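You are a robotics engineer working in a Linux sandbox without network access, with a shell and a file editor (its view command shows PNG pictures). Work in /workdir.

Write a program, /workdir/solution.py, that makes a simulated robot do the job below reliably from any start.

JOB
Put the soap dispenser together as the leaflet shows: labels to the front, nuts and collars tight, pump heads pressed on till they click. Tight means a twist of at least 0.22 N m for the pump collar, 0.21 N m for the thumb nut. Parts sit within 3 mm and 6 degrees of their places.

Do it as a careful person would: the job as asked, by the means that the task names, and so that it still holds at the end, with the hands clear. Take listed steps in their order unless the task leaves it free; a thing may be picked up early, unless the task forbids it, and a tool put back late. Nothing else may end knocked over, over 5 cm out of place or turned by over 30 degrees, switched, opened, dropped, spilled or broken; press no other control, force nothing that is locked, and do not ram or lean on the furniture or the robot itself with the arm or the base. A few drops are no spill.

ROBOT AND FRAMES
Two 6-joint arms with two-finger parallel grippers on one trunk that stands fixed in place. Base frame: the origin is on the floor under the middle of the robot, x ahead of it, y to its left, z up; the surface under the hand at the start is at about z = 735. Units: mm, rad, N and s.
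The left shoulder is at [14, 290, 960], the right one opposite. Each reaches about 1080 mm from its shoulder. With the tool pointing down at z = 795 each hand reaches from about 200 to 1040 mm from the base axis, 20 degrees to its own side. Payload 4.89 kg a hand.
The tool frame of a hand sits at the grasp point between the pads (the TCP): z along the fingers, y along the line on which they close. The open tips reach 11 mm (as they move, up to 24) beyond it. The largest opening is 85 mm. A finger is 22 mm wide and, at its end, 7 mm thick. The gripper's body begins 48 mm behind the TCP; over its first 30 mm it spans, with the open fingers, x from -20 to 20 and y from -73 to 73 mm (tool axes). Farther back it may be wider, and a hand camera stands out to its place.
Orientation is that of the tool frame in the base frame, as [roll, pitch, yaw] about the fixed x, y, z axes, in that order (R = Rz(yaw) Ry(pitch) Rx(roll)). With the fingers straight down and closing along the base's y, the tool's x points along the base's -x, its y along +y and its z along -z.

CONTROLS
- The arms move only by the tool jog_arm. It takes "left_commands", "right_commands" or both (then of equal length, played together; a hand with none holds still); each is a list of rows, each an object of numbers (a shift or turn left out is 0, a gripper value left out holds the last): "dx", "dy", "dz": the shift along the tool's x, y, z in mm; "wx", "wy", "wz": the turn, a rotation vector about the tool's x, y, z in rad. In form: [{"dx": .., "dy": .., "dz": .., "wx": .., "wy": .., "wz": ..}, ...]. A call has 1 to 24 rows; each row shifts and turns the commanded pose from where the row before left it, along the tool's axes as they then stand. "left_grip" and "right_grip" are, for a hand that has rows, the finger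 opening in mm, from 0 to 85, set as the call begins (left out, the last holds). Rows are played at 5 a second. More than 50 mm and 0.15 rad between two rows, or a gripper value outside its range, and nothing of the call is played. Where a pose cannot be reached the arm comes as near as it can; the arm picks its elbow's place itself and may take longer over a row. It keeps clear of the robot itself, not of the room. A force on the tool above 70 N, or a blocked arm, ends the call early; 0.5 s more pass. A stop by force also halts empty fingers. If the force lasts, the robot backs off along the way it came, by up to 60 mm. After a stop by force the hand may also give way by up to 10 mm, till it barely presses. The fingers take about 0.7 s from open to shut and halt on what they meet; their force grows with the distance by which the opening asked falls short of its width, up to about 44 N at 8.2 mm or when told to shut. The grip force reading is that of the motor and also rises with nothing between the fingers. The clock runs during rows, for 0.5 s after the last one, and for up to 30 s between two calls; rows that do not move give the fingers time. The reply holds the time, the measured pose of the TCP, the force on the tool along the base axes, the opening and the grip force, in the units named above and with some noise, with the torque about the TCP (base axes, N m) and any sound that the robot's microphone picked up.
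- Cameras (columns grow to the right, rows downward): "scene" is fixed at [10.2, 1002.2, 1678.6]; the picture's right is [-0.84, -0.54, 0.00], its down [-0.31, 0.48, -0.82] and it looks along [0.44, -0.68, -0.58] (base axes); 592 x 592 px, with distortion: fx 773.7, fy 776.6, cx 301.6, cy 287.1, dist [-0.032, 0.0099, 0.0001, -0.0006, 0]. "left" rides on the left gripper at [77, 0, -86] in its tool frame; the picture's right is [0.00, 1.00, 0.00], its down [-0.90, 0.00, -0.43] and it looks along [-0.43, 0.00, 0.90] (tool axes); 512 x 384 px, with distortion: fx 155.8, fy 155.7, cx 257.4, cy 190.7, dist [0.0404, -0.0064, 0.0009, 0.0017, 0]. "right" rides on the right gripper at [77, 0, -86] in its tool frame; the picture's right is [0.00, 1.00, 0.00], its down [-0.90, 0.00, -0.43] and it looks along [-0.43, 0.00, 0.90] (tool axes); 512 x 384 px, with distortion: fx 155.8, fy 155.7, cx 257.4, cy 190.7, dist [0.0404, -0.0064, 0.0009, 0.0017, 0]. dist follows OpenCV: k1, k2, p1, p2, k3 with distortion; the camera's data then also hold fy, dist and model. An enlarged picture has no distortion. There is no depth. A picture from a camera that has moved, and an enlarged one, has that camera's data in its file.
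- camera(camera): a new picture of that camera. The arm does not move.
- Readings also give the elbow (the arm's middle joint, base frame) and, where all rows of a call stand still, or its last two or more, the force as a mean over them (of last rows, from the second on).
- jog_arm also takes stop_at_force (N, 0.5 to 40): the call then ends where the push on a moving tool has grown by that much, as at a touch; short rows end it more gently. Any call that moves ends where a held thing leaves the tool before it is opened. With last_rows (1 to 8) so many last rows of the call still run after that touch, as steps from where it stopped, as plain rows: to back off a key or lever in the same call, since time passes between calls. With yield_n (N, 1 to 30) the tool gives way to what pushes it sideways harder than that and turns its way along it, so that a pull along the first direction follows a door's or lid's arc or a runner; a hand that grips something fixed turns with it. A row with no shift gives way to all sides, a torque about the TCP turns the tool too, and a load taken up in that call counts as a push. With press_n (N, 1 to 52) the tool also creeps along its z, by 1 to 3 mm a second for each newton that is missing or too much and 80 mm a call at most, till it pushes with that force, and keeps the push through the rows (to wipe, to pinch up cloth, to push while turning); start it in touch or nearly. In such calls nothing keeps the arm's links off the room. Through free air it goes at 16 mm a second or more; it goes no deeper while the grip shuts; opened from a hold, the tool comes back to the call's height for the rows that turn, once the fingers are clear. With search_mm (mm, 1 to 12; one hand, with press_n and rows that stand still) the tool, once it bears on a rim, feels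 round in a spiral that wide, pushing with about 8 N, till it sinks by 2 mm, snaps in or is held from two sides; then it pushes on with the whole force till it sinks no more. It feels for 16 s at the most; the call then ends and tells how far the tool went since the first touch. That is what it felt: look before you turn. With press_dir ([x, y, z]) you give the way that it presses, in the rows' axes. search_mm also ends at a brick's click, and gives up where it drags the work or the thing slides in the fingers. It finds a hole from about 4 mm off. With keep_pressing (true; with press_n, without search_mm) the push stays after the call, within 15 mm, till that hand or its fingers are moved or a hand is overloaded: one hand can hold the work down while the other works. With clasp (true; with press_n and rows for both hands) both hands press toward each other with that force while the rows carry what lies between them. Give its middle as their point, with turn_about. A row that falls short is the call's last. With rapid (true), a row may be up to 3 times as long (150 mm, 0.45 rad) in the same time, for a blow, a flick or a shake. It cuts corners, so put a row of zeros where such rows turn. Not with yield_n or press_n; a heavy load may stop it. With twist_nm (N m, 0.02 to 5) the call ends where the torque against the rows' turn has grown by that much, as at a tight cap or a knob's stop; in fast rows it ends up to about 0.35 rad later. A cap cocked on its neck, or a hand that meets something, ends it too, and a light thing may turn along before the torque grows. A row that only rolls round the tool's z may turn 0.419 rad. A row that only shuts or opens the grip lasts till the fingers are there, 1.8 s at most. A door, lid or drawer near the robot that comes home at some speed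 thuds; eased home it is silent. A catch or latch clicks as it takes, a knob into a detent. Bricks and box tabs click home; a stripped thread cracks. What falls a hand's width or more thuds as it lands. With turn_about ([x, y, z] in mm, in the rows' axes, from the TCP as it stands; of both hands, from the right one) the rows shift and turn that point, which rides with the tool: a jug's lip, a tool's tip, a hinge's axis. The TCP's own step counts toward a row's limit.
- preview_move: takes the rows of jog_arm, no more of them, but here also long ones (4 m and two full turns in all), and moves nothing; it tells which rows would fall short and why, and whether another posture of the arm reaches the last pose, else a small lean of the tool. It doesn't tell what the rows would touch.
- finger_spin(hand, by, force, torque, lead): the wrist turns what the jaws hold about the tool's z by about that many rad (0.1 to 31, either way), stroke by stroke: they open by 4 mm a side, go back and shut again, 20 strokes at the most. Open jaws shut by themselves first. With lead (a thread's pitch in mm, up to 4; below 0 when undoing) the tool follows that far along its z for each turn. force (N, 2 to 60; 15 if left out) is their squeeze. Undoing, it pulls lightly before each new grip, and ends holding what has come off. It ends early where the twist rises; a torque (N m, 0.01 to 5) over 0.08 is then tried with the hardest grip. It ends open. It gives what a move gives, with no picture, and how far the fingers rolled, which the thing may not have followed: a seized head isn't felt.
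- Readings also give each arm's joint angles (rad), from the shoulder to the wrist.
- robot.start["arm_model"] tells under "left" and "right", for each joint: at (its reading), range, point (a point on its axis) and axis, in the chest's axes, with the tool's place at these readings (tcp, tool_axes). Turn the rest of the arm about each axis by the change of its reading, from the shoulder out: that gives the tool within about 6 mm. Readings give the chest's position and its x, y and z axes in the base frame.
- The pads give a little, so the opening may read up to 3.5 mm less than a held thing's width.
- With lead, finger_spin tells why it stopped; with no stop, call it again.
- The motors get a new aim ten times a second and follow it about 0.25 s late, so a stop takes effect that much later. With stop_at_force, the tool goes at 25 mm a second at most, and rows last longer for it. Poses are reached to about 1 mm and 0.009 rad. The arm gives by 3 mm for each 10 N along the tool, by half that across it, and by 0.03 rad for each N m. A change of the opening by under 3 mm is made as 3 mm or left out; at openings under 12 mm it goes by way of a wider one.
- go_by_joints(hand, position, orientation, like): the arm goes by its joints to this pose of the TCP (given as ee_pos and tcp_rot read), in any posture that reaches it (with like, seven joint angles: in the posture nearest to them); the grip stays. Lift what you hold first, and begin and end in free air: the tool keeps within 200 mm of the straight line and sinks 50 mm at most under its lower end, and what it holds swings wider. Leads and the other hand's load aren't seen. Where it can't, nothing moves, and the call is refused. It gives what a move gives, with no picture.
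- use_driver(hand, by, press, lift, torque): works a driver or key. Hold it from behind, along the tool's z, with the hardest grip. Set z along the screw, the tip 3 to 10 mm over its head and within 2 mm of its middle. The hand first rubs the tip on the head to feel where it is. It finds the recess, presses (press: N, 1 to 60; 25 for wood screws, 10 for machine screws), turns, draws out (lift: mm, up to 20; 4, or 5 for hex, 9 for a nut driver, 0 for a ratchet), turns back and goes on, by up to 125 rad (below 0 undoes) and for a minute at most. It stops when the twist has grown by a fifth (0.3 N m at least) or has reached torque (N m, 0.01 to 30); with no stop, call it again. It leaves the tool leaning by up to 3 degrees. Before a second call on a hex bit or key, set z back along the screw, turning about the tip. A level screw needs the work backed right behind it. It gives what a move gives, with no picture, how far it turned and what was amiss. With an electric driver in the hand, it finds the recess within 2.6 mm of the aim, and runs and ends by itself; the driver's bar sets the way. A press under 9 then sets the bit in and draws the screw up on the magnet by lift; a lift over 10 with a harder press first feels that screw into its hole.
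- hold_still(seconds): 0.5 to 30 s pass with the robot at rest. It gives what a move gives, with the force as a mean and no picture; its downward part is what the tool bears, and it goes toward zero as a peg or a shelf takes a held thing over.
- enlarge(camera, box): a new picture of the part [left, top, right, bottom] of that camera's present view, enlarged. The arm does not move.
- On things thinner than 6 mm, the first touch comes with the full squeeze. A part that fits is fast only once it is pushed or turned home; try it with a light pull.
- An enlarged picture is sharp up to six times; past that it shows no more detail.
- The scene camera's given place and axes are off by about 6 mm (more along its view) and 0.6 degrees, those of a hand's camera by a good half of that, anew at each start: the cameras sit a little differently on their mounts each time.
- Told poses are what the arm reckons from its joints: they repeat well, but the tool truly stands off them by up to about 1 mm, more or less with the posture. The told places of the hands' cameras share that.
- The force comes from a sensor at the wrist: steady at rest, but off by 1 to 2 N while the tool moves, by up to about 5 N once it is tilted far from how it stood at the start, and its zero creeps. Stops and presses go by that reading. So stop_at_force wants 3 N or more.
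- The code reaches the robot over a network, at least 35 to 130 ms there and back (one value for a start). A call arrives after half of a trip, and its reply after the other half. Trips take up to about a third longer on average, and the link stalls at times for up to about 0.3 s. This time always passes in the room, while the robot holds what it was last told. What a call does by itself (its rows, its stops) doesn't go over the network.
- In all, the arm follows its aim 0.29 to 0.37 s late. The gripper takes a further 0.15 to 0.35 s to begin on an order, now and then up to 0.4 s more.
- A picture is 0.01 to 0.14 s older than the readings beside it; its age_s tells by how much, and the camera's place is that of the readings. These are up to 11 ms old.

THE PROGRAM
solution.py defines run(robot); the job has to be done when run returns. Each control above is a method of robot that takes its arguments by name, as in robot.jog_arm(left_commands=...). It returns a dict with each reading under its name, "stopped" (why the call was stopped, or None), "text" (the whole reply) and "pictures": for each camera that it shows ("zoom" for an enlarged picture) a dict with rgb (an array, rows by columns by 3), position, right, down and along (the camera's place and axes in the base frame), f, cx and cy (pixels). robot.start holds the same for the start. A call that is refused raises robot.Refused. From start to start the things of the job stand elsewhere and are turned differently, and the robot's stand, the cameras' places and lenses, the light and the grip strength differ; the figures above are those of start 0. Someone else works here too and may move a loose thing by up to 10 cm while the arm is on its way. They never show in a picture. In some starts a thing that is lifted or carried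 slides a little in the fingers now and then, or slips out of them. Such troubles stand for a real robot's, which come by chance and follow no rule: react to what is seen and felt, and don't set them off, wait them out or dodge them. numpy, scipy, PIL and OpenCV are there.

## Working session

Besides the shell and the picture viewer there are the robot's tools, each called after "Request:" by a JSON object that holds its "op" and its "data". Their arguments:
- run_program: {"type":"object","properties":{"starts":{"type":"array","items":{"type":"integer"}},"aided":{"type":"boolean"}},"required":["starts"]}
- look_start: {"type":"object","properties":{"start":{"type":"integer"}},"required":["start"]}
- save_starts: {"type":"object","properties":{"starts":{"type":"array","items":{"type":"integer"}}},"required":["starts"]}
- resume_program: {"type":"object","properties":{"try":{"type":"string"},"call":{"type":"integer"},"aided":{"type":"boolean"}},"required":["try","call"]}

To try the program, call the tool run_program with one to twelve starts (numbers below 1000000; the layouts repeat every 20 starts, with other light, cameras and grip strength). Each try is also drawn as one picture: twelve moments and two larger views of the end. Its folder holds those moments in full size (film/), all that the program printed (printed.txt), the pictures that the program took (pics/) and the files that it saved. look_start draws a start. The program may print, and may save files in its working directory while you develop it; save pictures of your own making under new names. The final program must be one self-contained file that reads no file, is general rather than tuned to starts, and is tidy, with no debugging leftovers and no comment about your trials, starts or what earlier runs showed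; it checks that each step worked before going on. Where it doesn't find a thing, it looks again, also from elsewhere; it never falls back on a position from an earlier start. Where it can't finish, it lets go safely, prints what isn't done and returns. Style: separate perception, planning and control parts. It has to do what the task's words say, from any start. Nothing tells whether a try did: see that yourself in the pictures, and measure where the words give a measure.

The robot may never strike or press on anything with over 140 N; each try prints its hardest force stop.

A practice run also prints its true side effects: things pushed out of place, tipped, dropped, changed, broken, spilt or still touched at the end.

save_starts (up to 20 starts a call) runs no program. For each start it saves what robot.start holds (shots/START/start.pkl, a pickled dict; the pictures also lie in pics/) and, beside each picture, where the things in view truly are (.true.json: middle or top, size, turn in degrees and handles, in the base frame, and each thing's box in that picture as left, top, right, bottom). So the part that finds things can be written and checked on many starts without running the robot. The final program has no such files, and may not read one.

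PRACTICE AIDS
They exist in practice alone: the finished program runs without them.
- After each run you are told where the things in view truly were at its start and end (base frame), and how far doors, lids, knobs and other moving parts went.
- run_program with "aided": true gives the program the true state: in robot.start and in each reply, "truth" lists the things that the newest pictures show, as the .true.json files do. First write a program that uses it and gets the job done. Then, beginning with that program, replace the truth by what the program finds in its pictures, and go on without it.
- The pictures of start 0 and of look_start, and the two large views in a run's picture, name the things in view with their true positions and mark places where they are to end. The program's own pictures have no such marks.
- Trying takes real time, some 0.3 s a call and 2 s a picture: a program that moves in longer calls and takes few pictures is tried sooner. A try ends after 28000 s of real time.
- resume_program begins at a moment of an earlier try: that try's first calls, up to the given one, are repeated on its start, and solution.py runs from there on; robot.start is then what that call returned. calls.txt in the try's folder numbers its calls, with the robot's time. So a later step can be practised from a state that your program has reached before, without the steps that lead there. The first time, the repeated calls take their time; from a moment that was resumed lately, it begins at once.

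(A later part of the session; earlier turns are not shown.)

```bash
cd /workdir && sed -n 55,165p runs/034_start409/printed.txt | cut -c1-220
```

```text
PICK #49 green name tag right w46 tilt 0 real 320
    #50 t154 l n24  p[347.2, 341.0, 1080.2] F[0.2, -0.5, 0.7] Mz0.00 w85.3 g0 y172.1  
    #51 t155 l n2  p[329.7, 344.9, 1080.2] F[0.3, -0.5, 0.5] Mz0.01 w85.3 g0 y180.0  
    #52 t158 r n13 {'grip': 58.0} p[583.9, -331.4, 834.1] F[-0.6, -0.2, -0.3] Mz0.01 w58.5 g0 y-175.3  
  near name tag [6] score 0.78 (588.2 -332.9 747.0 yaw -87.1 tilt 0.0) moved [-0.62 -1.08 -0.  ] 1.6 
    #54 t160 r n2  p[583.8, -333.2, 825.2] F[-0.7, -0.2, 0.2] Mz0.01 w58.5 g0 y-176.9  
    #55 t161 r n1  p[582.4, -332.5, 824.0] F[-0.3, -0.2, 0.1] Mz0.00 w58.5 g0 y-177.4  
    #56 t163 r n8 {'force': 8} p[582.9, -332.8, 783.6] F[0.1, -0.5, 0.4] Mz0.01 w58.5 g0 y-177.4  
    #57 t165 r n1 {'grip': 36.0} p[582.8, -332.7, 783.7] F[0.1, -0.3, 0.3] Mz0.01 w46.0 g34 y-177.4  
    #58 t166 r n2  p[583.1, -333.0, 811.1] F[0.1, 0.0, -0.2] Mz-0.03 w46.0 g34 y-177.4  
MOUNT #58 ('name tag', (-78, -38.9, 12)) (671.7 124.7 759.0 yaw -86.9 tilt 0.0) real 341
    #59 t171 r n20  p[666.3, 124.9, 857.7] F[0.2, 0.3, -0.2] Mz0.01 w35.9 g0 y-176.7 STOP the held thing left the tool; the commanded pose i 
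Trying again: the green name tag slipped out of the fingers.
SEARCH #59 green name tag real 345
    #60 t174 r n13 {'grip': 85.0} p[662.9, 109.8, 1006.8] F[0.3, 0.1, -0.8] Mz-0.02 w84.8 g0 y-120.1  
    #62 t178 r n17 {'grip': 85.0} p[662.3, 141.0, 1006.9] F[-0.4, -0.3, -0.1] Mz0.00 w84.8 g0 y119.8  
    #64 t184 r n24 {'grip': 85.0} p[683.1, 128.4, 1006.9] F[-0.3, 0.1, -0.6] Mz-0.01 w84.8 g0 y-56.0  
    #65 t186 r n8 {'grip': 85.0} p[689.2, 125.0, 1007.1] F[-0.2, 0.6, 0.4] Mz-0.01 w84.8 g0 y0.0  
  sight #66 green name tag [(0.69, 648, 111, 749), (0.69, 648, 111, 749), (np.float64(0.24), 634, 110, 764), (np.float64(0.24), 634, 110, 764)] [7, 8, 9] [] cpu 4
    #67 t195 r n18 {'grip': 85.0} p[644.7, 105.8, 941.0] F[-0.7, 0.0, 0.4] Mz0.00 w84.8 g0 y-120.0  
    #69 t199 r n17 {'grip': 85.0} p[644.9, 116.7, 941.3] F[0.1, -0.4, -0.6] Mz-0.01 w84.8 g0 y120.0  
    #71 t205 r n24 {'grip': 85.0} p[652.2, 112.6, 941.2] F[0.2, 0.1, -0.7] Mz-0.01 w84.8 g0 y-55.8  
    #72 t207 r n8 {'grip': 85.0} p[654.4, 110.7, 940.9] F[0.5, 0.3, -0.6] Mz-0.01 w84.8 g0 y0.2  
  adopt green name tag True [0.72] (662.9 111.3 763.9 yaw -86.8 tilt 115.4)
  PIN #73 green name tag True from 0.69 (631.3 110.4 749.5 yaw -86.4 tilt 90.0) to 0.72 (662.9 111.3 763.9 yaw 93.2 tilt 115.4) [10, 11, 12]  cpu 11
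PICK #73 orange name tag right w46 tilt 0 real 385
    #74 t225 r n24 {'grip': 58.0} p[576.4, -183.2, 940.6] F[0.3, 0.5, -0.5] Mz-0.01 w58.0 g0 y-178.3  
    #75 t226 r n3 {'grip': 58.0} p[577.1, -183.3, 834.5] F[0.1, -0.5, 0.1] Mz0.01 w58.0 g0 y-178.1  
  near name tag [13] score 0.84 (581.0 -182.4 747.0 yaw -88.4 tilt 0.0) moved [-0.27  0.78 -0.  ] 0.3 
    #77 t227 r n2  p[576.4, -182.6, 824.2] F[0.4, 0.3, -0.6] Mz0.01 w58.0 g0 y-178.1  
    #78 t228 r n1  p[576.4, -182.6, 824.2] F[0.3, 0.5, -0.6] Mz0.01 w58.0 g0 y-178.6  
    #79 t231 r n9 {'force': 8} p[576.0, -182.6, 784.6] F[0.2, -0.2, -0.1] Mz0.01 w58.0 g0 y-178.6  
    #80 t232 r n1 {'grip': 36.0} p[575.9, -182.6, 784.7] F[0.4, 0.0, 0.0] Mz0.01 w46.0 g36 y-178.6  
    #81 t234 r n2  p[576.3, -182.7, 811.7] F[0.0, 0.1, -0.2] Mz-0.02 w46.0 g36 y-178.6  
MOUNT #81 ('name tag', (0, -38.9, 12)) (676.0 46.8 759.0 yaw -86.9 tilt 0.0) real 400
    #82 t237 r n14  p[670.4, 46.6, 859.2] F[-0.1, -0.3, -0.4] Mz0.01 w46.0 g35 y-176.7  
  inhand name tag 14 score 0.74 was 0.66 [-0.   0.  -0.8] spin 0.0 
  near stand [15, 16] score 0.57 (713.8 49.5 747.0 yaw -87.0 tilt 0.0) moved [-1.05  0.58  0.  ] 0.1 
    #86 t240 r n1  p[669.8, 47.2, 859.2] F[0.0, -0.6, -0.5] Mz-0.01 w46.0 g36 y-176.7  
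    #87 t241 r n4  p[669.8, 47.3, 813.0] F[0.2, 0.2, 0.1] Mz0.00 w46.0 g36 y-176.7  
    #88 t242 r n1  p[669.8, 47.3, 813.0] F[0.4, 0.1, -0.5] Mz0.01 w46.0 g36 y-176.7  
    #89 t244 r n7 {'force': 6.0} p[670.3, 47.3, 803.2] F[1.2, 0.1, -2.9] Mz-0.17 w46.0 g36 y-177.1 STOP the force on the tool changed by as much as was as 
    #90 t245 r n2  p[669.7, 47.2, 806.7] F[0.5, 0.5, 0.0] Mz-0.02 w46.0 g36 y-177.1  
    #91 t246 r n4 {'force': 9.0} p[670.5, 46.9, 796.8] F[0.5, 0.1, 0.6] Mz-0.11 w46.0 g35 y-177.1  
    #92 t248 r n1  p[670.6, 47.2, 798.5] F[0.9, -0.1, -0.6] Mz-0.01 w46.0 g35 y-177.1  
    #93 t249 r n1 {'grip': 58.0} p[670.5, 47.2, 798.6] F[0.2, 0.1, -0.4] Mz0.00 w58.0 g0 y-177.1  
    #94 t250 r n3  p[669.7, 46.4, 848.8] F[-0.6, -0.1, 0.1] Mz-0.03 w58.0 g0 y-177.1  
  near name tag [17] score 0.72 (674.7 48.1 759.0 yaw -86.2 tilt 0.0) moved [-0.18  0.71 -0.  ] 0.7 
PICK #95 purple name tag right w46 tilt 0 real 426
    #96 t254 r n11 {'grip': 58.0} p[580.0, -257.0, 834.5] F[0.7, -0.6, -0.1] Mz0.01 w57.7 g0 y-176.0  
  near name tag [18] score 0.88 (584.3 -257.6 747.0 yaw -87.1 tilt 0.0) moved [-0.7  -0.79 -0.  ] 1.0 
    #98 t255 r n2  p[579.0, -257.4, 824.2] F[0.2, 0.7, -0.5] Mz0.00 w57.7 g0 y-177.0  
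    #99 t256 r n1  p[579.8, -258.2, 824.2] F[0.0, 0.3, -0.4] Mz0.00 w57.7 g0 y-177.0  
    #100 t258 r n9 {'force': 8} p[580.3, -258.1, 784.5] F[-0.3, -0.3, 0.3] Mz0.01 w57.7 g0 y-177.0  
    #101 t260 r n1 {'grip': 36.0} p[580.4, -258.0, 784.6] F[-0.8, -0.1, 0.8] Mz0.01 w46.0 g36 y-177.0  
    #102 t261 r n2  p[579.9, -258.1, 811.8] F[0.1, 0.1, -1.0] Mz-0.01 w46.0 g36 y-177.0  
MOUNT #102 ('name tag', (78, -38.9, 12)) (679.1 -30.5 759.0 yaw -86.9 tilt 0.0) real 435
    #103 t265 r n14  p[675.4, -30.0, 858.6] F[0.2, 0.1, -1.3] Mz0.01 w46.0 g36 y-177.0  
  inhand name tag 19 score 0.62 was 0.62 [0. 0. 0.] spin 0.0 
  near stand [20, 21] score 0.60 (714.0 49.7 747.0 yaw -86.9 tilt 0.0) moved [0.29 0.22 0.  ] 0.0 
    #107 t267 r n1  p[675.5, -30.2, 858.8] F[0.4, -0.1, -1.1] Mz0.01 w46.0 g36 y-177.0  
    #108 t269 r n4  p[675.4, -30.3, 812.7] F[0.0, 0.2, -0.3] Mz0.01 w46.0 g36 y-177.0  
    #109 t270 r n1  p[675.4, -30.3, 812.8] F[0.2, 0.4, -0.2] Mz0.01 w46.0 g35 y-177.0  
    #110 t271 r n7 {'force': 6.0} p[675.3, -30.3, 805.3] F[-0.5, -0.3, 0.8] Mz0.01 w46.0 g36 y-177.0 STOP the force on the tool changed by as much as was as 
    #111 t272 r n2  p[675.1, -30.3, 807.3] F[-0.3, -0.3, 0.1] Mz-0.01 w46.0 g36 y-177.0  
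    #112 t274 r n5 {'force': 9.0} p[675.3, -30.3, 796.6] F[-0.8, -1.1, 3.2] Mz0.01 w46.0 g36 y-177.0  
    #113 t275 r n1  p[675.3, -30.3, 796.6] F[0.0, -0.3, 0.2] Mz0.01 w46.0 g36 y-177.0  
    #114 t276 r n1 {'grip': 58.0} p[675.3, -30.3, 796.6] F[0.1, 0.1, -0.1] Mz0.00 w57.7 g0 y-177.0  
    #115 t278 r n3  p[675.5, -30.3, 847.4] F[0.2, 0.0, -0.4] Mz-0.02 w58.0 g0 y-177.0  
  near name tag [22] score 0.76 (679.3 -29.6 759.0 yaw -87.1 tilt 0.0) moved [-0.06  0.7  -0.  ] 0.2 
    #117 t280 r n8 {'grip': 85.0} p[641.6, 110.3, 948.8] F[0.2, -0.5, -0.6] Mz0.00 w85.3 g0 y-180.0  
  near name tag [23] score 0.93 (662.7 111.0 763.9 yaw 92.9 tilt 115.4) moved [-0.2  -0.39 -0.  ] 0.3 
    #119 t282 r n1 {'grip': 85.0} p[641.5, 110.5, 948.8] F[0.3, -0.2, -0.5] Mz0.00 w85.3 g0 y-180.0  
  near name tag [24] score 0.93 (662.7 110.9 763.9 yaw 92.9 tilt 115.4) moved [ 0.01 -0.06 -0.  ] 0.0 
    #121 t283 r n1 {'grip': 85.0} p[641.5, 110.5, 948.8] F[0.1, -0.4, -0.5] Mz0.00 w85.3 g0 y-180.0  
  near name tag [25] score 0.91 (662.7 110.9 763.9 yaw 93.1 tilt 115.4) moved [-0.01  0.05 -0.  ] 0.1 
    #123 t284 r n1 {'grip': 85.0} p[641.5, 110.4, 948.8] F[0.0, -0.7, -0.8] Mz0.00 w85.3 g0 y-180.0  
  near name tag [26] score 0.92 (662.7 110.9 763.9 yaw 92.9 tilt 115.4) moved [ 0.04 -0.08 -0.  ] 0.2 
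    #125 t286 r n1 {'grip': 85.0} p[641.5, 110.5, 948.8] F[0.1, -0.7, -0.8] Mz0.00 w85.3 g0 y-180.0  
  near name tag [27] score 0.92 (662.7 110.9 763.9 yaw 93.0 tilt 115.4) moved [ 0.01  0.06 -0.  ] 0.1 
    #127 t287 r n1 {'grip': 85.0} p[641.5, 110.5, 948.8] F[0.2, -0.5, -0.5] Mz-0.01 w85.3 g0 y-180.0  
  near name tag [28] score 0.93 (662.8 110.9 763.9 yaw 93.0 tilt 115.4) moved [ 0.05  0.   -0.  ] 0.0 
Trying again: the front of the green name tag can't be made out.
    #129 t288 r n1 {'grip': 85.0} p[641.5, 110.5, 948.8] F[-0.1, -0.9, -0.3] Mz0.00 w85.3 g0 y-180.0  
  near name tag [29] score 0.92 (662.8 110.9 763.9 yaw 92.9 tilt 115.4) moved [-0.04 -0.03 -0.  ] 0.0 
    #131 t289 r n1 {'grip': 85.0} p[641.5, 110.5, 948.8] F[0.4, -0.6, -0.7] Mz0.00 w85.3 g0 y-180.0  
  near name tag [30] score 0.93 (662.7 110.9 763.9 yaw 93.0 tilt 115.4) moved [-0.01  0.01 -0.  ] 0.1 
    #133 t290 r n1 {'grip': 85.0} p[641.5, 110.4, 948.8] F[0.1, -0.9, -0.5] Mz0.00 w85.3 g0 y-180.0  
  near name tag [31] score 0.91 (662.7 110.9 763.9 yaw 92.9 tilt 115.4) moved [-0.01 -0.04 -0.  ] 0.0 
    #135 t292 r n1 {'grip': 85.0} p[641.5, 110.5, 948.8] F[0.1, -0.6, -0.7] Mz0.00 w85.3 g0 y-180.0  
  near name tag [32] score 0.92 (662.7 110.9 763.9 yaw 93.0 tilt 115.4) moved [ 0.    0.04 -0.  ] 0.0 
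    #137 t293 r n1 {'grip': 85.0} p[641.5, 110.5, 948.8] F[0.0, -0.6, -0.2] Mz-0.01 w85.3 g0 y-180.0  
  near name tag [33] score 0.92 (662.8 110.9 763.9 yaw 93.0 tilt 115.4) moved [ 0.09  0.02 -0.  ] 0.0 
    #139 t294 r n1 {'grip': 85.0} p[641.5, 110.5, 948.8] F[0.0, -0.6, -0.6] Mz0.00 w85.3 g0 y-180.0  
  near name tag [34] score 0.92 (662.8 110.9 763.9 yaw 93.0 tilt 115.4) moved [-0.07 -0.03 -0.  ] 0.0 
Trying again: the front of the green name tag can't be made out.
    #141 t296 r n1 {'grip': 85.0} p[641.5, 110.5, 948.8] F[0.3, -0.7, -0.9] Mz0.00 w85.3 g0 y-180.0  
  near name tag [35] score 0.93 (662.7 110.9 763.9 yaw 93.0 tilt 115.4) moved [-0.06  0.   -0.  ] 0.0 
    #143 t297 r n1 {'grip': 85.0} p[641.5, 110.4, 948.8] F[0.2, -0.7, -0.3] Mz0.00 w85.3 g0 y-180.0  
  near name tag [36] score 0.93 (662.7 110.9 763.9 yaw 93.0 tilt 115.4) moved [ 0.03  0.03 -0.  ] 0.0 
    #145 t298 r n1 {'grip': 85.0} p[641.5, 110.5, 948.8] F[0.2, -0.5, -0.5] Mz0.00 w85.3 g0 y-180.0  
  near name tag [37] score 0.92 (662.7 110.9 763.9 yaw 93.0 tilt 115.4) moved [ 0.02 -0.01 -0.  ] 0.0 
    #147 t300 r n1 {'grip': 85.0} p[641.5, 110.5, 948.8] F[0.1, -0.8, -0.2] Mz0.00 w85.3 g0 y-180.0  
  near name tag [38] score 0.92 (662.7 110.9 763.9 yaw 93.0 tilt 115.4) moved [-0.    0.01 -0.  ] 0.0 
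    #149 t301 r n1 {'grip': 85.0} p[641.5, 110.5, 948.8] F[0.0, -0.8, -0.5] Mz0.00 w85.3 g0 y-180.0  
  near name tag [39] score 0.92 (662.8 110.9 763.9 yaw 92.9 tilt 115.4) moved [ 0.02 -0.03 -0.  ] 0.0 
    #151 t302 r n1 {'grip': 85.0} p[641.5, 110.5, 948.8] F[0.0, -0.7, -0.5] Mz-0.01 w85.3 g0 y-180.0  
  near name tag [40] score 0.92 (662.7 110.9 763.9 yaw 93.0 tilt 115.4) moved [-0.05  0.02 -0.  ] 0.1 
Trying again: the front of the green name tag can't be made out.
    #153 t303 r n1 {'grip': 85.0} p[640.7, 110.0, 948.9] F[-0.1, 0.4, -0.4] Mz-0.01 w85.3 g0 y-180.0  
  near name tag [41] score 0.92 (662.8 111.3 763.9 yaw 93.0 tilt 115.4) moved [ 0.04  0.37 -0.  ] 0.0 
```

```bash
cd /workdir && cat src/40_world.py src/20_kit.py
```

```text
# =============================================================================
# Perception: what is known of the work place
# =============================================================================

BLANK, PRINTED = 0.045, 0.075  # the contrasts that tell a blank face and a printed one
CERTAIN = 0.43                 # the score from which close views show a part for certain


class Part:
    def __init__(self, kind, tint=""):
        self.kind, self.tint = kind, tint
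        self.pose = None      # None while its place isn't known
        self.lost_at = None   # where it went missing
        self.seat = None      # set once it rests on the stand
        self.clicked = False
        self.blank = set()    # sides that were seen to bear no print
        self.front_known = kind.face is None
        self.misses = []      # poses of the tool in which the fingers didn't get hold of it

    def __str__(self):
        return f"{self.tint} {self.kind.name}" if self.tint in COLOURS else self.kind.name

    @property
    def body(self):
        return Body(self.kind.shape, self.pose, self.tint)

    @property
    def sides(self):
        """By side, its pose if that side bore the print. A part that stands isn't taken to be upside down."""
        poses = [self.pose @ twin for twin in self.kind.face.twins]
        return {side: pose for side, pose in enumerate(poses) if side == 0 or pose[2, 2] > -0.99}

    def adopt(self, matches, least):
        """Takes the part to be at the first of the matches, if that is good enough; tells whether it is."""
        if matches and matches[0].score >= least:
            self.pose = face_out(self.kind, matches[0].pose)
        return self.pose is not None

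    def forget_front(self):
        self.blank, self.front_known = set(), self.kind.face is None

    def lose(self, point):
        self.pose, self.seat, self.lost_at, self.clicked = None, None, point, False
        self.forget_front()


def merged(bodies):
    whole = Shape([])
    for body in bodies:
        whole = whole.joined(body.shape, body.pose)
    return whole


class World:
    def __init__(self):
        self.bench, self.stand = Part(BENCH), Part(STAND, "black")
        self.parts = [Part(seat.kind, seat.tint) for seat in SEATS]
        self.bar = next(part for part in self.parts if part.kind is BAR)

    @property
    def mounted(self):
        return [part for part in self.parts if part.seat]

    @property
    def missing(self):
        """What hasn't been found, large things first, since they explain most of a picture."""
        return sorted((part for part in (self.stand, *self.parts) if part.pose is None),
                      key=lambda part: -part.kind.shape.radius)

    def bodies(self, *without):
        if self.bench.pose is None:
            return []
        known = [part for part in (self.bench, self.stand, *self.parts) if part.pose is not None]
        return [Body(SURROUNDINGS, self.bench.pose)] + [part.body for part in known if part not in without]

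    def obstacles(self, *without):
        return merged([Body(TABLE_TOP, np.eye(4)), *self.bodies(*without)])

    def things(self, *without):
        """What rises above the board and the table."""
        return merged([Body(FIXTURES, self.bench.pose), *self.bodies(self.bench, *without)])

    def assembly(self):
        shape = STAND.shape
        for part in self.mounted:
            shape = shape.joined(part.kind.shape, inverse(self.stand.pose) @ part.pose)
        return Body(shape, self.stand.pose)

    def base_of(self, seat):
        return next((part for part in self.mounted
                     if part.kind.name == seat.kind.sits_on and part.seat.place[0] == seat.place[0]), None)

    def seat_pose(self, seat):
        pose, base = self.stand.pose @ shift(seat.place), self.base_of(seat)
        return placed(pose, np.r_[base.pose[:2, 3], pose[2, 3]]) if base else pose

    def off_seat(self, part, seat):
        """How far a part is from the seat: to the side, upward and by turn."""
        seated = aligned(part.kind, self.seat_pose(seat), part.pose)
        *aside, height = origin(part.pose - seated)
        return length(aside), height, gap(part.pose, seated)[1]

    def rests_on(self, part, seat):
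        """Whether a part lies on the seat, the right way round and ready to be fastened."""
        aside, height, angle = self.off_seat(part, seat)
        return part.front_known and aside < 4 and -2 < height < part.kind.proud + 3 and angle < part.kind.play

    def parts_for(self, seat):
        return [part for part in self.parts
                if (part.kind, part.tint) == (seat.kind, seat.tint) and part.seat in (None, seat)]

    def vacant(self, part, poses):
        """The poses that no other part of that kind takes up."""
        others = [other for other in self.parts if other.kind is part.kind and other is not part]
        return [pose for pose in poses if all(other.pose is None or gap(pose, other.pose)[0] > 30 for other in others)]

    def nests(self, part):
        return self.vacant(part, [self.bench.pose @ shift(nest) for nest in part.kind.nests])

    def level(self, points):
        """The height of the board or the table under each point."""
        local = apply(inverse(self.bench.pose), points)
        return np.where((abs(local[..., 0]) < 420) & (abs(local[..., 1] - 85) < 140), BOARD, TABLE)

    def spots(self, centre, reach, step):
        """Places on the board or the table round a point."""
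        spots = centre + lattice(reach, step)
        spots[:, 2] = self.level(spots)
        return spots

    def perches(self, centre, reach, step):
        """Places round a point on which a fallen part may lie, the tops of other things included."""
        supports = merged([Body(TABLE_TOP, np.eye(4)), *self.bodies()[1:]])
        spots = supports.tops(np.r_[centre[:2], TABLE + 200] + lattice(reach, step))
        return spots[self.obstacles().distance(spots + 3 * Z) > 0]

    def follow_stand(self, views):
        """Finds the stand anew, with all that is on it. Small changes of its heading are averaged out."""
        assembly, covers = self.assembly(), self.bodies(self.stand, *self.mounted)
        sureness, pose = find_near(views, STAND, assembly, covers, 115, 0.6)[0]
        if sureness < STAND.clear:
            return False
        distance, angle = gap(pose, assembly.pose)
        if distance < 4 and angle < 1.2 * DEG:
            steadied = placed(between(assembly.pose, pose, 0.3), origin(pose))
            pose = refine(views, assembly.at(steadied), STAND.grain, covers, UNTURNED)
        for part in (self.stand, *self.mounted):
            part.pose = pose @ inverse(assembly.pose) @ part.pose
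        return True

    def follow(self, part, views, reach=None):
        """Finds a part anew close to where it was."""
        kind = part.kind
        yaw_reach = 0.6 if reach is None else max(reach / kind.shape.radius, kind.play)
        reach = reach or min(115, kind.shape.radius)
        for match in find_near(views, kind, part.body, self.bodies(part), reach, yaw_reach):
            distance = gap(match.pose, part.pose)[0]
            if match.score < kind.clear * (0.7 if distance < 4 else 1):
                continue
            if distance > 12:
                if part is not self.bench and not self.possible(part, views, [match]):
                    continue
                part.forget_front()
            part.pose = match.pose
            self.read_front(part, views)
            return True
        return False

    def read_front(self, part, views, by_exclusion=False):
        """Tells the front of a tag or bottle by its print or, at need, by all other sides being blank."""
        if part.front_known:
            return
        sides, covers, printed = part.sides, self.bodies(part), set()
        for view, side in itertools.product(views, sides):
            contrast = view.print_contrast(sides[side], part.kind.face, covers)
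            if contrast is not None and not BLANK < contrast < PRINTED:
                (printed if contrast >= PRINTED else part.blank).add(side)
        if part.blank >= set(sides):
            part.blank = set()
        fronts = printed if printed or len(sides) > 1 and not by_exclusion else set(sides) - part.blank
        if len(fronts) == 1:
            part.pose, part.front_known = sides[fronts.pop()], True

    def in_place(self, part, views):
        """Matches for a part in its nests and, if it has been handled, on its seats."""
        kind, poses, covers = part.kind, self.nests(part), self.bodies()
        if part.lost_at is not None:
            seats = self.vacant(part, [self.seat_pose(seat) for seat in SEATS if seat.kind is kind])
            heights = np.linspace(0, kind.proud, round(kind.proud / 1.5) + 1)
            poses += [raised(pose, height) for pose in seats for height in heights]
        return [match for pose in poses
                for match in polish(views, part.body, [Match(1, pose)], kind.grain, covers, 1, 0.2)]

    def sightings(self, part, views, spots, ups):
        """Where the pictures may show a part, in its place or resting on one of the spots; best first."""
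        kind, covers = part.kind, self.bodies()
        rough = [match for view in views for up in ups
                 for match in candidates(view, kind, part.body.at(resting(kind, up)), spots, covers)]
        rough = [Match(certainty(views, part.body.at(pose), covers, kind.grain), pose)
                 for _, pose in self.possible(part, views, rough)]
        loose = self.possible(part, views, polish(views, part.body, rough, kind.grain, covers, 12))
        return distinct([Match(certainty(views, part.body.at(pose), covers), pose)
                         for _, pose in self.in_place(part, views) + loose], 12, 0)

    def pin_down(self, part, views, sighting):
        """Finds out from close views just how a part lies that was sighted there; tells whether it is there."""
        kind, body, covers = part.kind, part.body.at(sighting.pose), self.bodies()
        spots = self.perches(body.points.mean(0), 15 + 0.3 * kind.shape.radius, kind.grain)
        level = self.sightings(part, views, spots, kind.ups)
        matches = level[:1]
        for sureness, pose in self.possible(part, views, find_askew(views, kind, body, covers)):
            same = [match.pose for match in level if body.at(pose).overhang(match.pose) < 1.6 * kind.grain]
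            matches.append(Match(sureness, same[0]) if same else Match(sureness - 0.05, pose))
        if part.adopt(distinct(matches, 1, 0), CERTAIN):
            self.read_front(part, views)
        return part.pose is not None

    def possible(self, part, views, matches):
        """The matches that don't put the part inside something else, or where its colour isn't seen."""
        obstacles, kept = self.obstacles(part, self.bench), []
        for match in sorted(matches, key=lambda match: -match.score)[:300]:
            body = part.body.at(match.pose)
            inner = (body.points[::4] + body.middle) / 2
            shares = [view.tint_at(part.tint, inner).mean() for view in views if part.tint]
            sunk = (obstacles.distance(inner) < 0) | (inner[:, 2] < self.level(inner))
            if sunk.mean() < part.kind.hollow and max(shares, default=1) > 0.3:
                kept.append(match)
        return kept
# =============================================================================
# The kit: what the parts look like, how they may be held and where they belong.
# A part's frame has its origin under the part, z up and -y to the front.
# =============================================================================

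TABLE = 735.0
BOARD = TABLE + 12
TABLE_FRONT = 400  # nothing is set down nearer to the robot
SLACK = 12         # by how much the open fingers are wider than a part
DOWN = turn(np.pi * Y)
COLUMNS = (-78, 0, 78)
POSTS = (-135, 135)
STORES = (225, 300, 375)
COLOURS = ("green", "orange", "purple")
ALL_ROUND = tuple(range(0, 360, 15))
SQUARE = (0, 90, 180, 270)
LEANS = (0, -15, 15, -30, 30, -45, 45)


def fingertip(opening):
    """How far the fingertips reach beyond the tool's origin."""
    return np.sqrt(57.15 ** 2 - (opening / 2 - 4.9) ** 2) - 32.7


class Grasp(NamedTuple):
    tool: np.ndarray  # in the part's frame
    width: float
    cost: float
    aside: float      # how far the closing fingers draw the part along the tool's y

    @property
    def opening(self):
        return self.width + 2 * abs(self.aside) + SLACK


SHUT = Grasp(np.eye(4), -SLACK, 0, 0)  # the fingers stay shut


def grasps(width, tips, sides, tilts, advance=0.0, cost=0.0, aside=0.0, roll=0):
    """Grasps from several sides and tilts (degrees) whose fingers keep to the room they take when held straight."""
    found = []
    for side, tilt in itertools.product(np.radians(sides), np.radians(tilts)):
        sin, cos = np.sin(tilt), np.cos(tilt)
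        corner = shift(-np.sign(sin) * (11 * (1 - abs(cos)) + advance), 0, np.sign(cos) * 11 * abs(sin))
        tool = shift(tips) @ turn(side * Z) @ corner @ turn(tilt * Y) @ DOWN @ shift(-fingertip(width) * Z)
        found.append(Grasp(tool @ turn(roll * DEG * Z) @ shift(aside * Y), width, cost + abs(aside) / 4, aside))
    return found


def wheel_grasps(diameter, height):
    """The ways to take a round part that stands upright, upside down or on its rim."""
    middle = (0, 0, height / 2 - 11)
    return (grasps(diameter, (0, 0, 2.5), ALL_ROUND, LEANS)
            + grasps(diameter, (0, 0, height - 2.5), ALL_ROUND, (-135, 135, 180))
            + grasps(diameter, middle, ALL_ROUND, (-90, 90), -4, 1)
            + grasps(height, middle, ALL_ROUND, (-90, 90), -4, 1, roll=90))


class Face(NamedTuple):
    """The print that tells which way round a part is."""
    middle: tuple
    width: float
    height: float
    ink: int      # 1 if it is lighter than its ground, -1 if darker
    twins: tuple  # the turns that leave the part the same but for its print


@dataclass(frozen=True, eq=False)
class Kind:
    name: str
    shape: Shape
    grain: float = 1.6       # step in which its outline is looked for
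    clear: float = 0.5       # score from which it counts as seen
    snug: float = 0.0        # score that its outline has to reach on its seat
    hollow: float = 0.05     # share of it that other things may reach into
    looks_alike: int = 1     # turns about z that leave its shape the same; 0 if it is round
    face: Face = None        # the print that marks its front
    ups: tuple = (Z,)        # own directions that point up in the ways it can rest
    nests: tuple = ()        # places on the bench that are made to hold it
    grasps: tuple = ()
    entry: float = 0.0       # height over its seat at which it begins to go in
    sits_on: str = ""        # the part that it is centred on, if not the stand
    peek: float = 0.0        # how far aside it has to be held for the seat to be seen past it
    fall: float = 0.0        # height over its seat at which the fingers have to let go
    push: float = 6.0        # N with which it is put in
    push_on: float = 0.0     # N with which it is pushed on once it is in, so that it holds by itself
    proud: float = 0.0       # height over its seat at which it rests before it is fastened
    play: float = 4 * DEG    # by how much it may be turned from its seat before it is fastened
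    pitch: float = 0.0       # of its thread
    torque: float = 0.0      # N m that make it tight

    @property
    def lead(self):
        return self.pitch / (2 * np.pi)


def fixtures_shape():
    """The pump rack, tag holders, bar rests and pegs. The bench's origin lies on the board between the rests."""
    solids = [Box((300, 180, 120), (222, 40, 6))]
    solids += [Box((x, 180, 58), (16, 40, 117)) for x in (197, 403)]
    solids += [Box((x, 180, 3), (24, 76, 6)) for x in (197, 403)]
    solids += [Box((x, 0, 4), (54, 13, 8)) for x in STORES]
    solids += [Box((x, 0, 5), (8, 60, 10)) for x in (-110, 110)]
    solids += [disc(3.5, 0, 10, x, 95, rims=()) for x in STORES]
    return Shape(solids, 10)


def stand_shape():
    solids = [Box((0, -5, 6), (304, 94, 12), 1.0)]
    solids += [Box((x, 0, 27), (61.5, 61.5, 30)) for x in COLUMNS]
    solids += [Box((x, -38.8, 18), (53.6, 12.6, 12)) for x in COLUMNS]
    solids += [disc(7.5, 12, 117.5, x) for x in POSTS] + [disc(4, 117.5, 138, x, fillet=1) for x in POSTS]
    return Shape(solids, 5)


def hole(radius, height, x=0.0, facing=1):
    return circle_rows(np.array([x, 0, height]), radius, facing, 2.5, hole=True)


TABLE_TOP = Shape([Box((0, 0, TABLE - 100), (4000, 4000, 200))])
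FIXTURES = fixtures_shape()
SURROUNDINGS = Shape([  # the two walls, the leaflet and its easel, in the bench's frame
    Box((0, 545, 300), (3000, 200, 2000)), Box((760, 0, 300), (200, 3000, 2000)),
    Box((0, 299, 180), (424, 12, 304), lean=(-0.507, 0, 0)), Box((0, 338, 16), (524, 190, 56))], 200)

BENCH = Kind("bench", Shape([Box((0, 85, -6), (840, 280, 12)), *FIXTURES.solids], 10), grain=5, clear=0.33)
STAND = Kind("stand", stand_shape(), grain=4.5, clear=0.4)
TAG = Kind(
    "name tag", Shape([Box((0, 0, 17), (46, 5, 34))], 2),
    face=Face((0, -2.5, 23), 36, 12, 1, (np.eye(4), shift(34 * Z) @ DOWN)),
    ups=(-Y, Z), nests=tuple((x, 0, 0) for x in STORES), entry=12,
    grasps=grasps(46, (0, -5, 16), (90, 270), LEANS)
    + grasps(46, (0, 0, 9), (90, 270), (-45, -32, 32, 45), -9.5, 2)
    + grasps(46, (0, 0, 6), (90, 270), (-90, 90), -9.5, 2)
    + grasps(34, (0, 0, 6), (90, 270), (-90, 90), -9.5, 2, roll=90))
BOTTLE = Kind(
    "bottle", Shape([Box((0, 0, 52.5), (54, 54, 105), 4.8), disc(11.9, 105, 133, rims=(1,))], 3, [hole(9, 133)]),
    face=Face((0, -27, 72), 36, 38, -1, tuple(turn(yaw * Z) for yaw in np.radians(SQUARE))),
    grain=3.5, clear=0.42, looks_alike=4, ups=(Z, Y), entry=30,
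    grasps=grasps(24, (0, 0, 110), ALL_ROUND, LEANS) + grasps(54, (0, 0, 46), SQUARE, (-90, 90), 6)
    + grasps(54, (0, 0, 62), SQUARE, (-120, -55, -45, -35, 35, 45, 55, 120), 8))
BAR = Kind(
    "lock bar", Shape([Box((0, 0, 2.5), (300, 40, 5))], 5,
                      [hole(13.7, 5, x) for x in COLUMNS] + [hole(4.8, 5, x) for x in POSTS]),
    grain=4.5, snug=0.7, hollow=0.35, looks_alike=2, nests=((0, 0, 10),), entry=27.5, peek=110, fall=6.5,
    grasps=[grasp for x, aside in ((0, 0), (-39, 0), (39, 0), (0, -15), (0, 15)) for tips, cost in ((-6, 0), (1, 6))
            for grasp in grasps(40, (x, 0, tips), (0, 180), (0,), cost=cost, aside=aside)])
NUT = Kind(
    "thumb nut", Shape([disc(8.7, 0, 4), disc(14, 4, 15.3, rims=(-1,)), disc(13.6, 15.3, 16, rims=(1,))], 2,
                       [hole(4.5, 16), hole(4.5, 0, facing=-1)]),
    looks_alike=0, ups=(Z, -Z, X), entry=15.5, proud=7.6, pitch=1.25, torque=0.21, grasps=wheel_grasps(28, 16))
COLLAR = Kind(
    "pump collar", Shape([disc(17, 0, 19.2, rims=(-1,)), disc(16.5, 19.2, 20, rims=(1,))], 2,
                         [hole(8, 20), hole(12.5, 0, facing=-1)]),
    looks_alike=0, ups=(Z, -Z, X), entry=34, sits_on="dip pump", proud=8.55, pitch=2.8, torque=0.22,
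    grasps=wheel_grasps(34, 20))
PUMP = Kind(
    "dip pump", Shape([disc(3, 0, 84, rims=(-1,)), disc(7.5, 88, 119, rims=()), disc(12, 119, 120.5),
                       disc(7, 120.5, 136), disc(4, 136, 154)], 2),
    clear=0.4, looks_alike=0, ups=((0.997, 0, 0.075),), nests=tuple((x, 180, 4) for x in STORES),
    entry=119, sits_on="bottle",
    grasps=grasps(14, (0, 0, 122.5), ALL_ROUND, LEANS, -1) + grasps(15, (0, 0, 92), ALL_ROUND, (-90, 90), -5, 1))
HEAD = Kind(
    "pump head", Shape([disc(13, 11.7, 23, fillet=1.5), disc(8.5, 0, 11.7, rims=(-1,)),
                        Rod((0, -12, 18.2), (0, -35.8, 18.2), 3.4, rims=()),
                        Rod((0, -35.8, 18.2), (0, -41, 11.4), 3.4, rims=(1,))], 2),
    ups=(Z, -Z, (0.909, 0.211, 0.359), (-0.909, 0.211, 0.359), -Y),
    entry=12, sits_on="dip pump", push=15, push_on=21, proud=5, play=25 * DEG,
    grasps=grasps(26, (0, 0, 6), [side + off for side in (90, 270) for off in (-20, 20, -30, 30)], LEANS)
    + grasps(26, (0, 0, 6), (90, 270), LEANS, cost=2)
    + grasps(26, (0, 0, 11.5), [side + off for side in (90, 270) for off in (0, -30, 30)], LEANS[:3], cost=2.5)
    + grasps(26, (0, 0, 2), (30, 150), (45,), -7.5, 3) + grasps(26, (0, 0, 2), (210, 330), (-45,), -7.5, 3)
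    + grasps(26, (0, 0, 21), [side + off for side in (90, 270) for off in (0, -25, 25)], (-135, 135, -125, 125, 180))
    + grasps(23, (0, 0, 0.5), ALL_ROUND, (-90, 90), -10, 2, roll=90))


def mountable(kind, poses):
    """Whether a part that rests like that can go straight to its seat, without being stood upright first."""
    return (poses[..., 2, 2] > 0.9) | (kind is TAG)


def face_out(kind, pose):
    """Both faces of a tag or the bar are alike: the one that looks up, or toward the robot, is taken as the first."""
    if kind is TAG and pose[:3, 1] @ (-0.3, 0, 1) > 0:
        return pose @ turn(np.pi * Z)
    if kind is BAR and pose[2, 2] < 0:
        return pose @ shift(2 * kind.shape.middle) @ DOWN
    return pose


def equivalents(kind, pose):
    """The poses in which a part is as good as in that one."""
    count = 1 if kind.face else kind.looks_alike or len(ALL_ROUND)
    return np.array([pose @ turn(2 * np.pi * index / count * Z) for index in range(count)])


def aligned(kind, goal, pose):
    """The equivalent of the goal that takes the least turn from that pose."""
    offset = inverse(goal) @ pose
    yaw = np.arctan2(offset[1, 0] - offset[0, 1], offset[0, 0] + offset[1, 1])
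    if kind.looks_alike:
        period = 2 * np.pi / (1 if kind.face else kind.looks_alike)
        yaw = period * round(yaw / period)
    return goal @ turn(yaw * Z)


class Seat(NamedTuple):
    kind: Kind
    tint: str
    place: tuple  # in the stand's frame


LEAFLET = (
    [Seat(TAG, tint, (x, -38.9, 12)) for tint, x in zip(COLOURS, COLUMNS)],
    [Seat(BOTTLE, tint, (x, 0, 12)) for tint, x in zip(COLOURS, COLUMNS)],
    [Seat(BAR, "", (0, 0, 117.7))],
    [Seat(NUT, "brass", (x, 0, 122.7)) for x in POSTS],
    [Seat(PUMP, "white", (x, 0, 26.5)) for x in COLUMNS],
    [Seat(COLLAR, "grey", (x, 0, 131)) for x in COLUMNS],
    [Seat(HEAD, "black", (x, 0, 169)) for x in COLUMNS],
)
SEATS = [seat for step in LEAFLET for seat in step]


@lru_cache
def hand_shape(opening):
    """The hand as far as it blocks its own camera's view."""
    tip, half = fingertip(opening), opening / 2
    pads = [Box((0, side * (half + 6.5), tip - 20), (24, 15, 43)) for side in (-1, 1)]
    links = [Box((0, side * (half + 25), tip - 65), (42, 54, 66)) for side in (-1, 1)]
    return Shape(pads + links + [Box((0, 0, -70), (44, 90, 70))])


@lru_cache
def hand_balls(opening):
    """Points and balls (x, y, z, radius) that cover the hand."""
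    tip, half = fingertip(opening), opening / 2
    profile = ((0, 0), (7, 0), (13.5, 4), (13.5, 12), (13.5, 22), (13.5, 32), (0, 8), (0, 16), (0, 24))
    balls = [(x, half + out, tip - up, 0) for x in np.linspace(-11, 11, 5) for out, up in profile]
    balls += [(x, y, z, 15) for x in (-6, 6) for y, z in np.linspace((half + 14, tip - 44), (52, -68), 4)]
    balls += [(0, 22, -72, 23), (-42, 11, -86, 14), (-42, 11, -103, 14)]
    balls += [(x, -y, z, radius) for x, y, z, radius in balls]
    balls += [(0, 0, -72, 23), (84, 0, -91, 23), (60, 0, -103, 14)] + [(0, 0, z, 45) for z in range(-112, -290, -35)]
    return np.array(balls)
```

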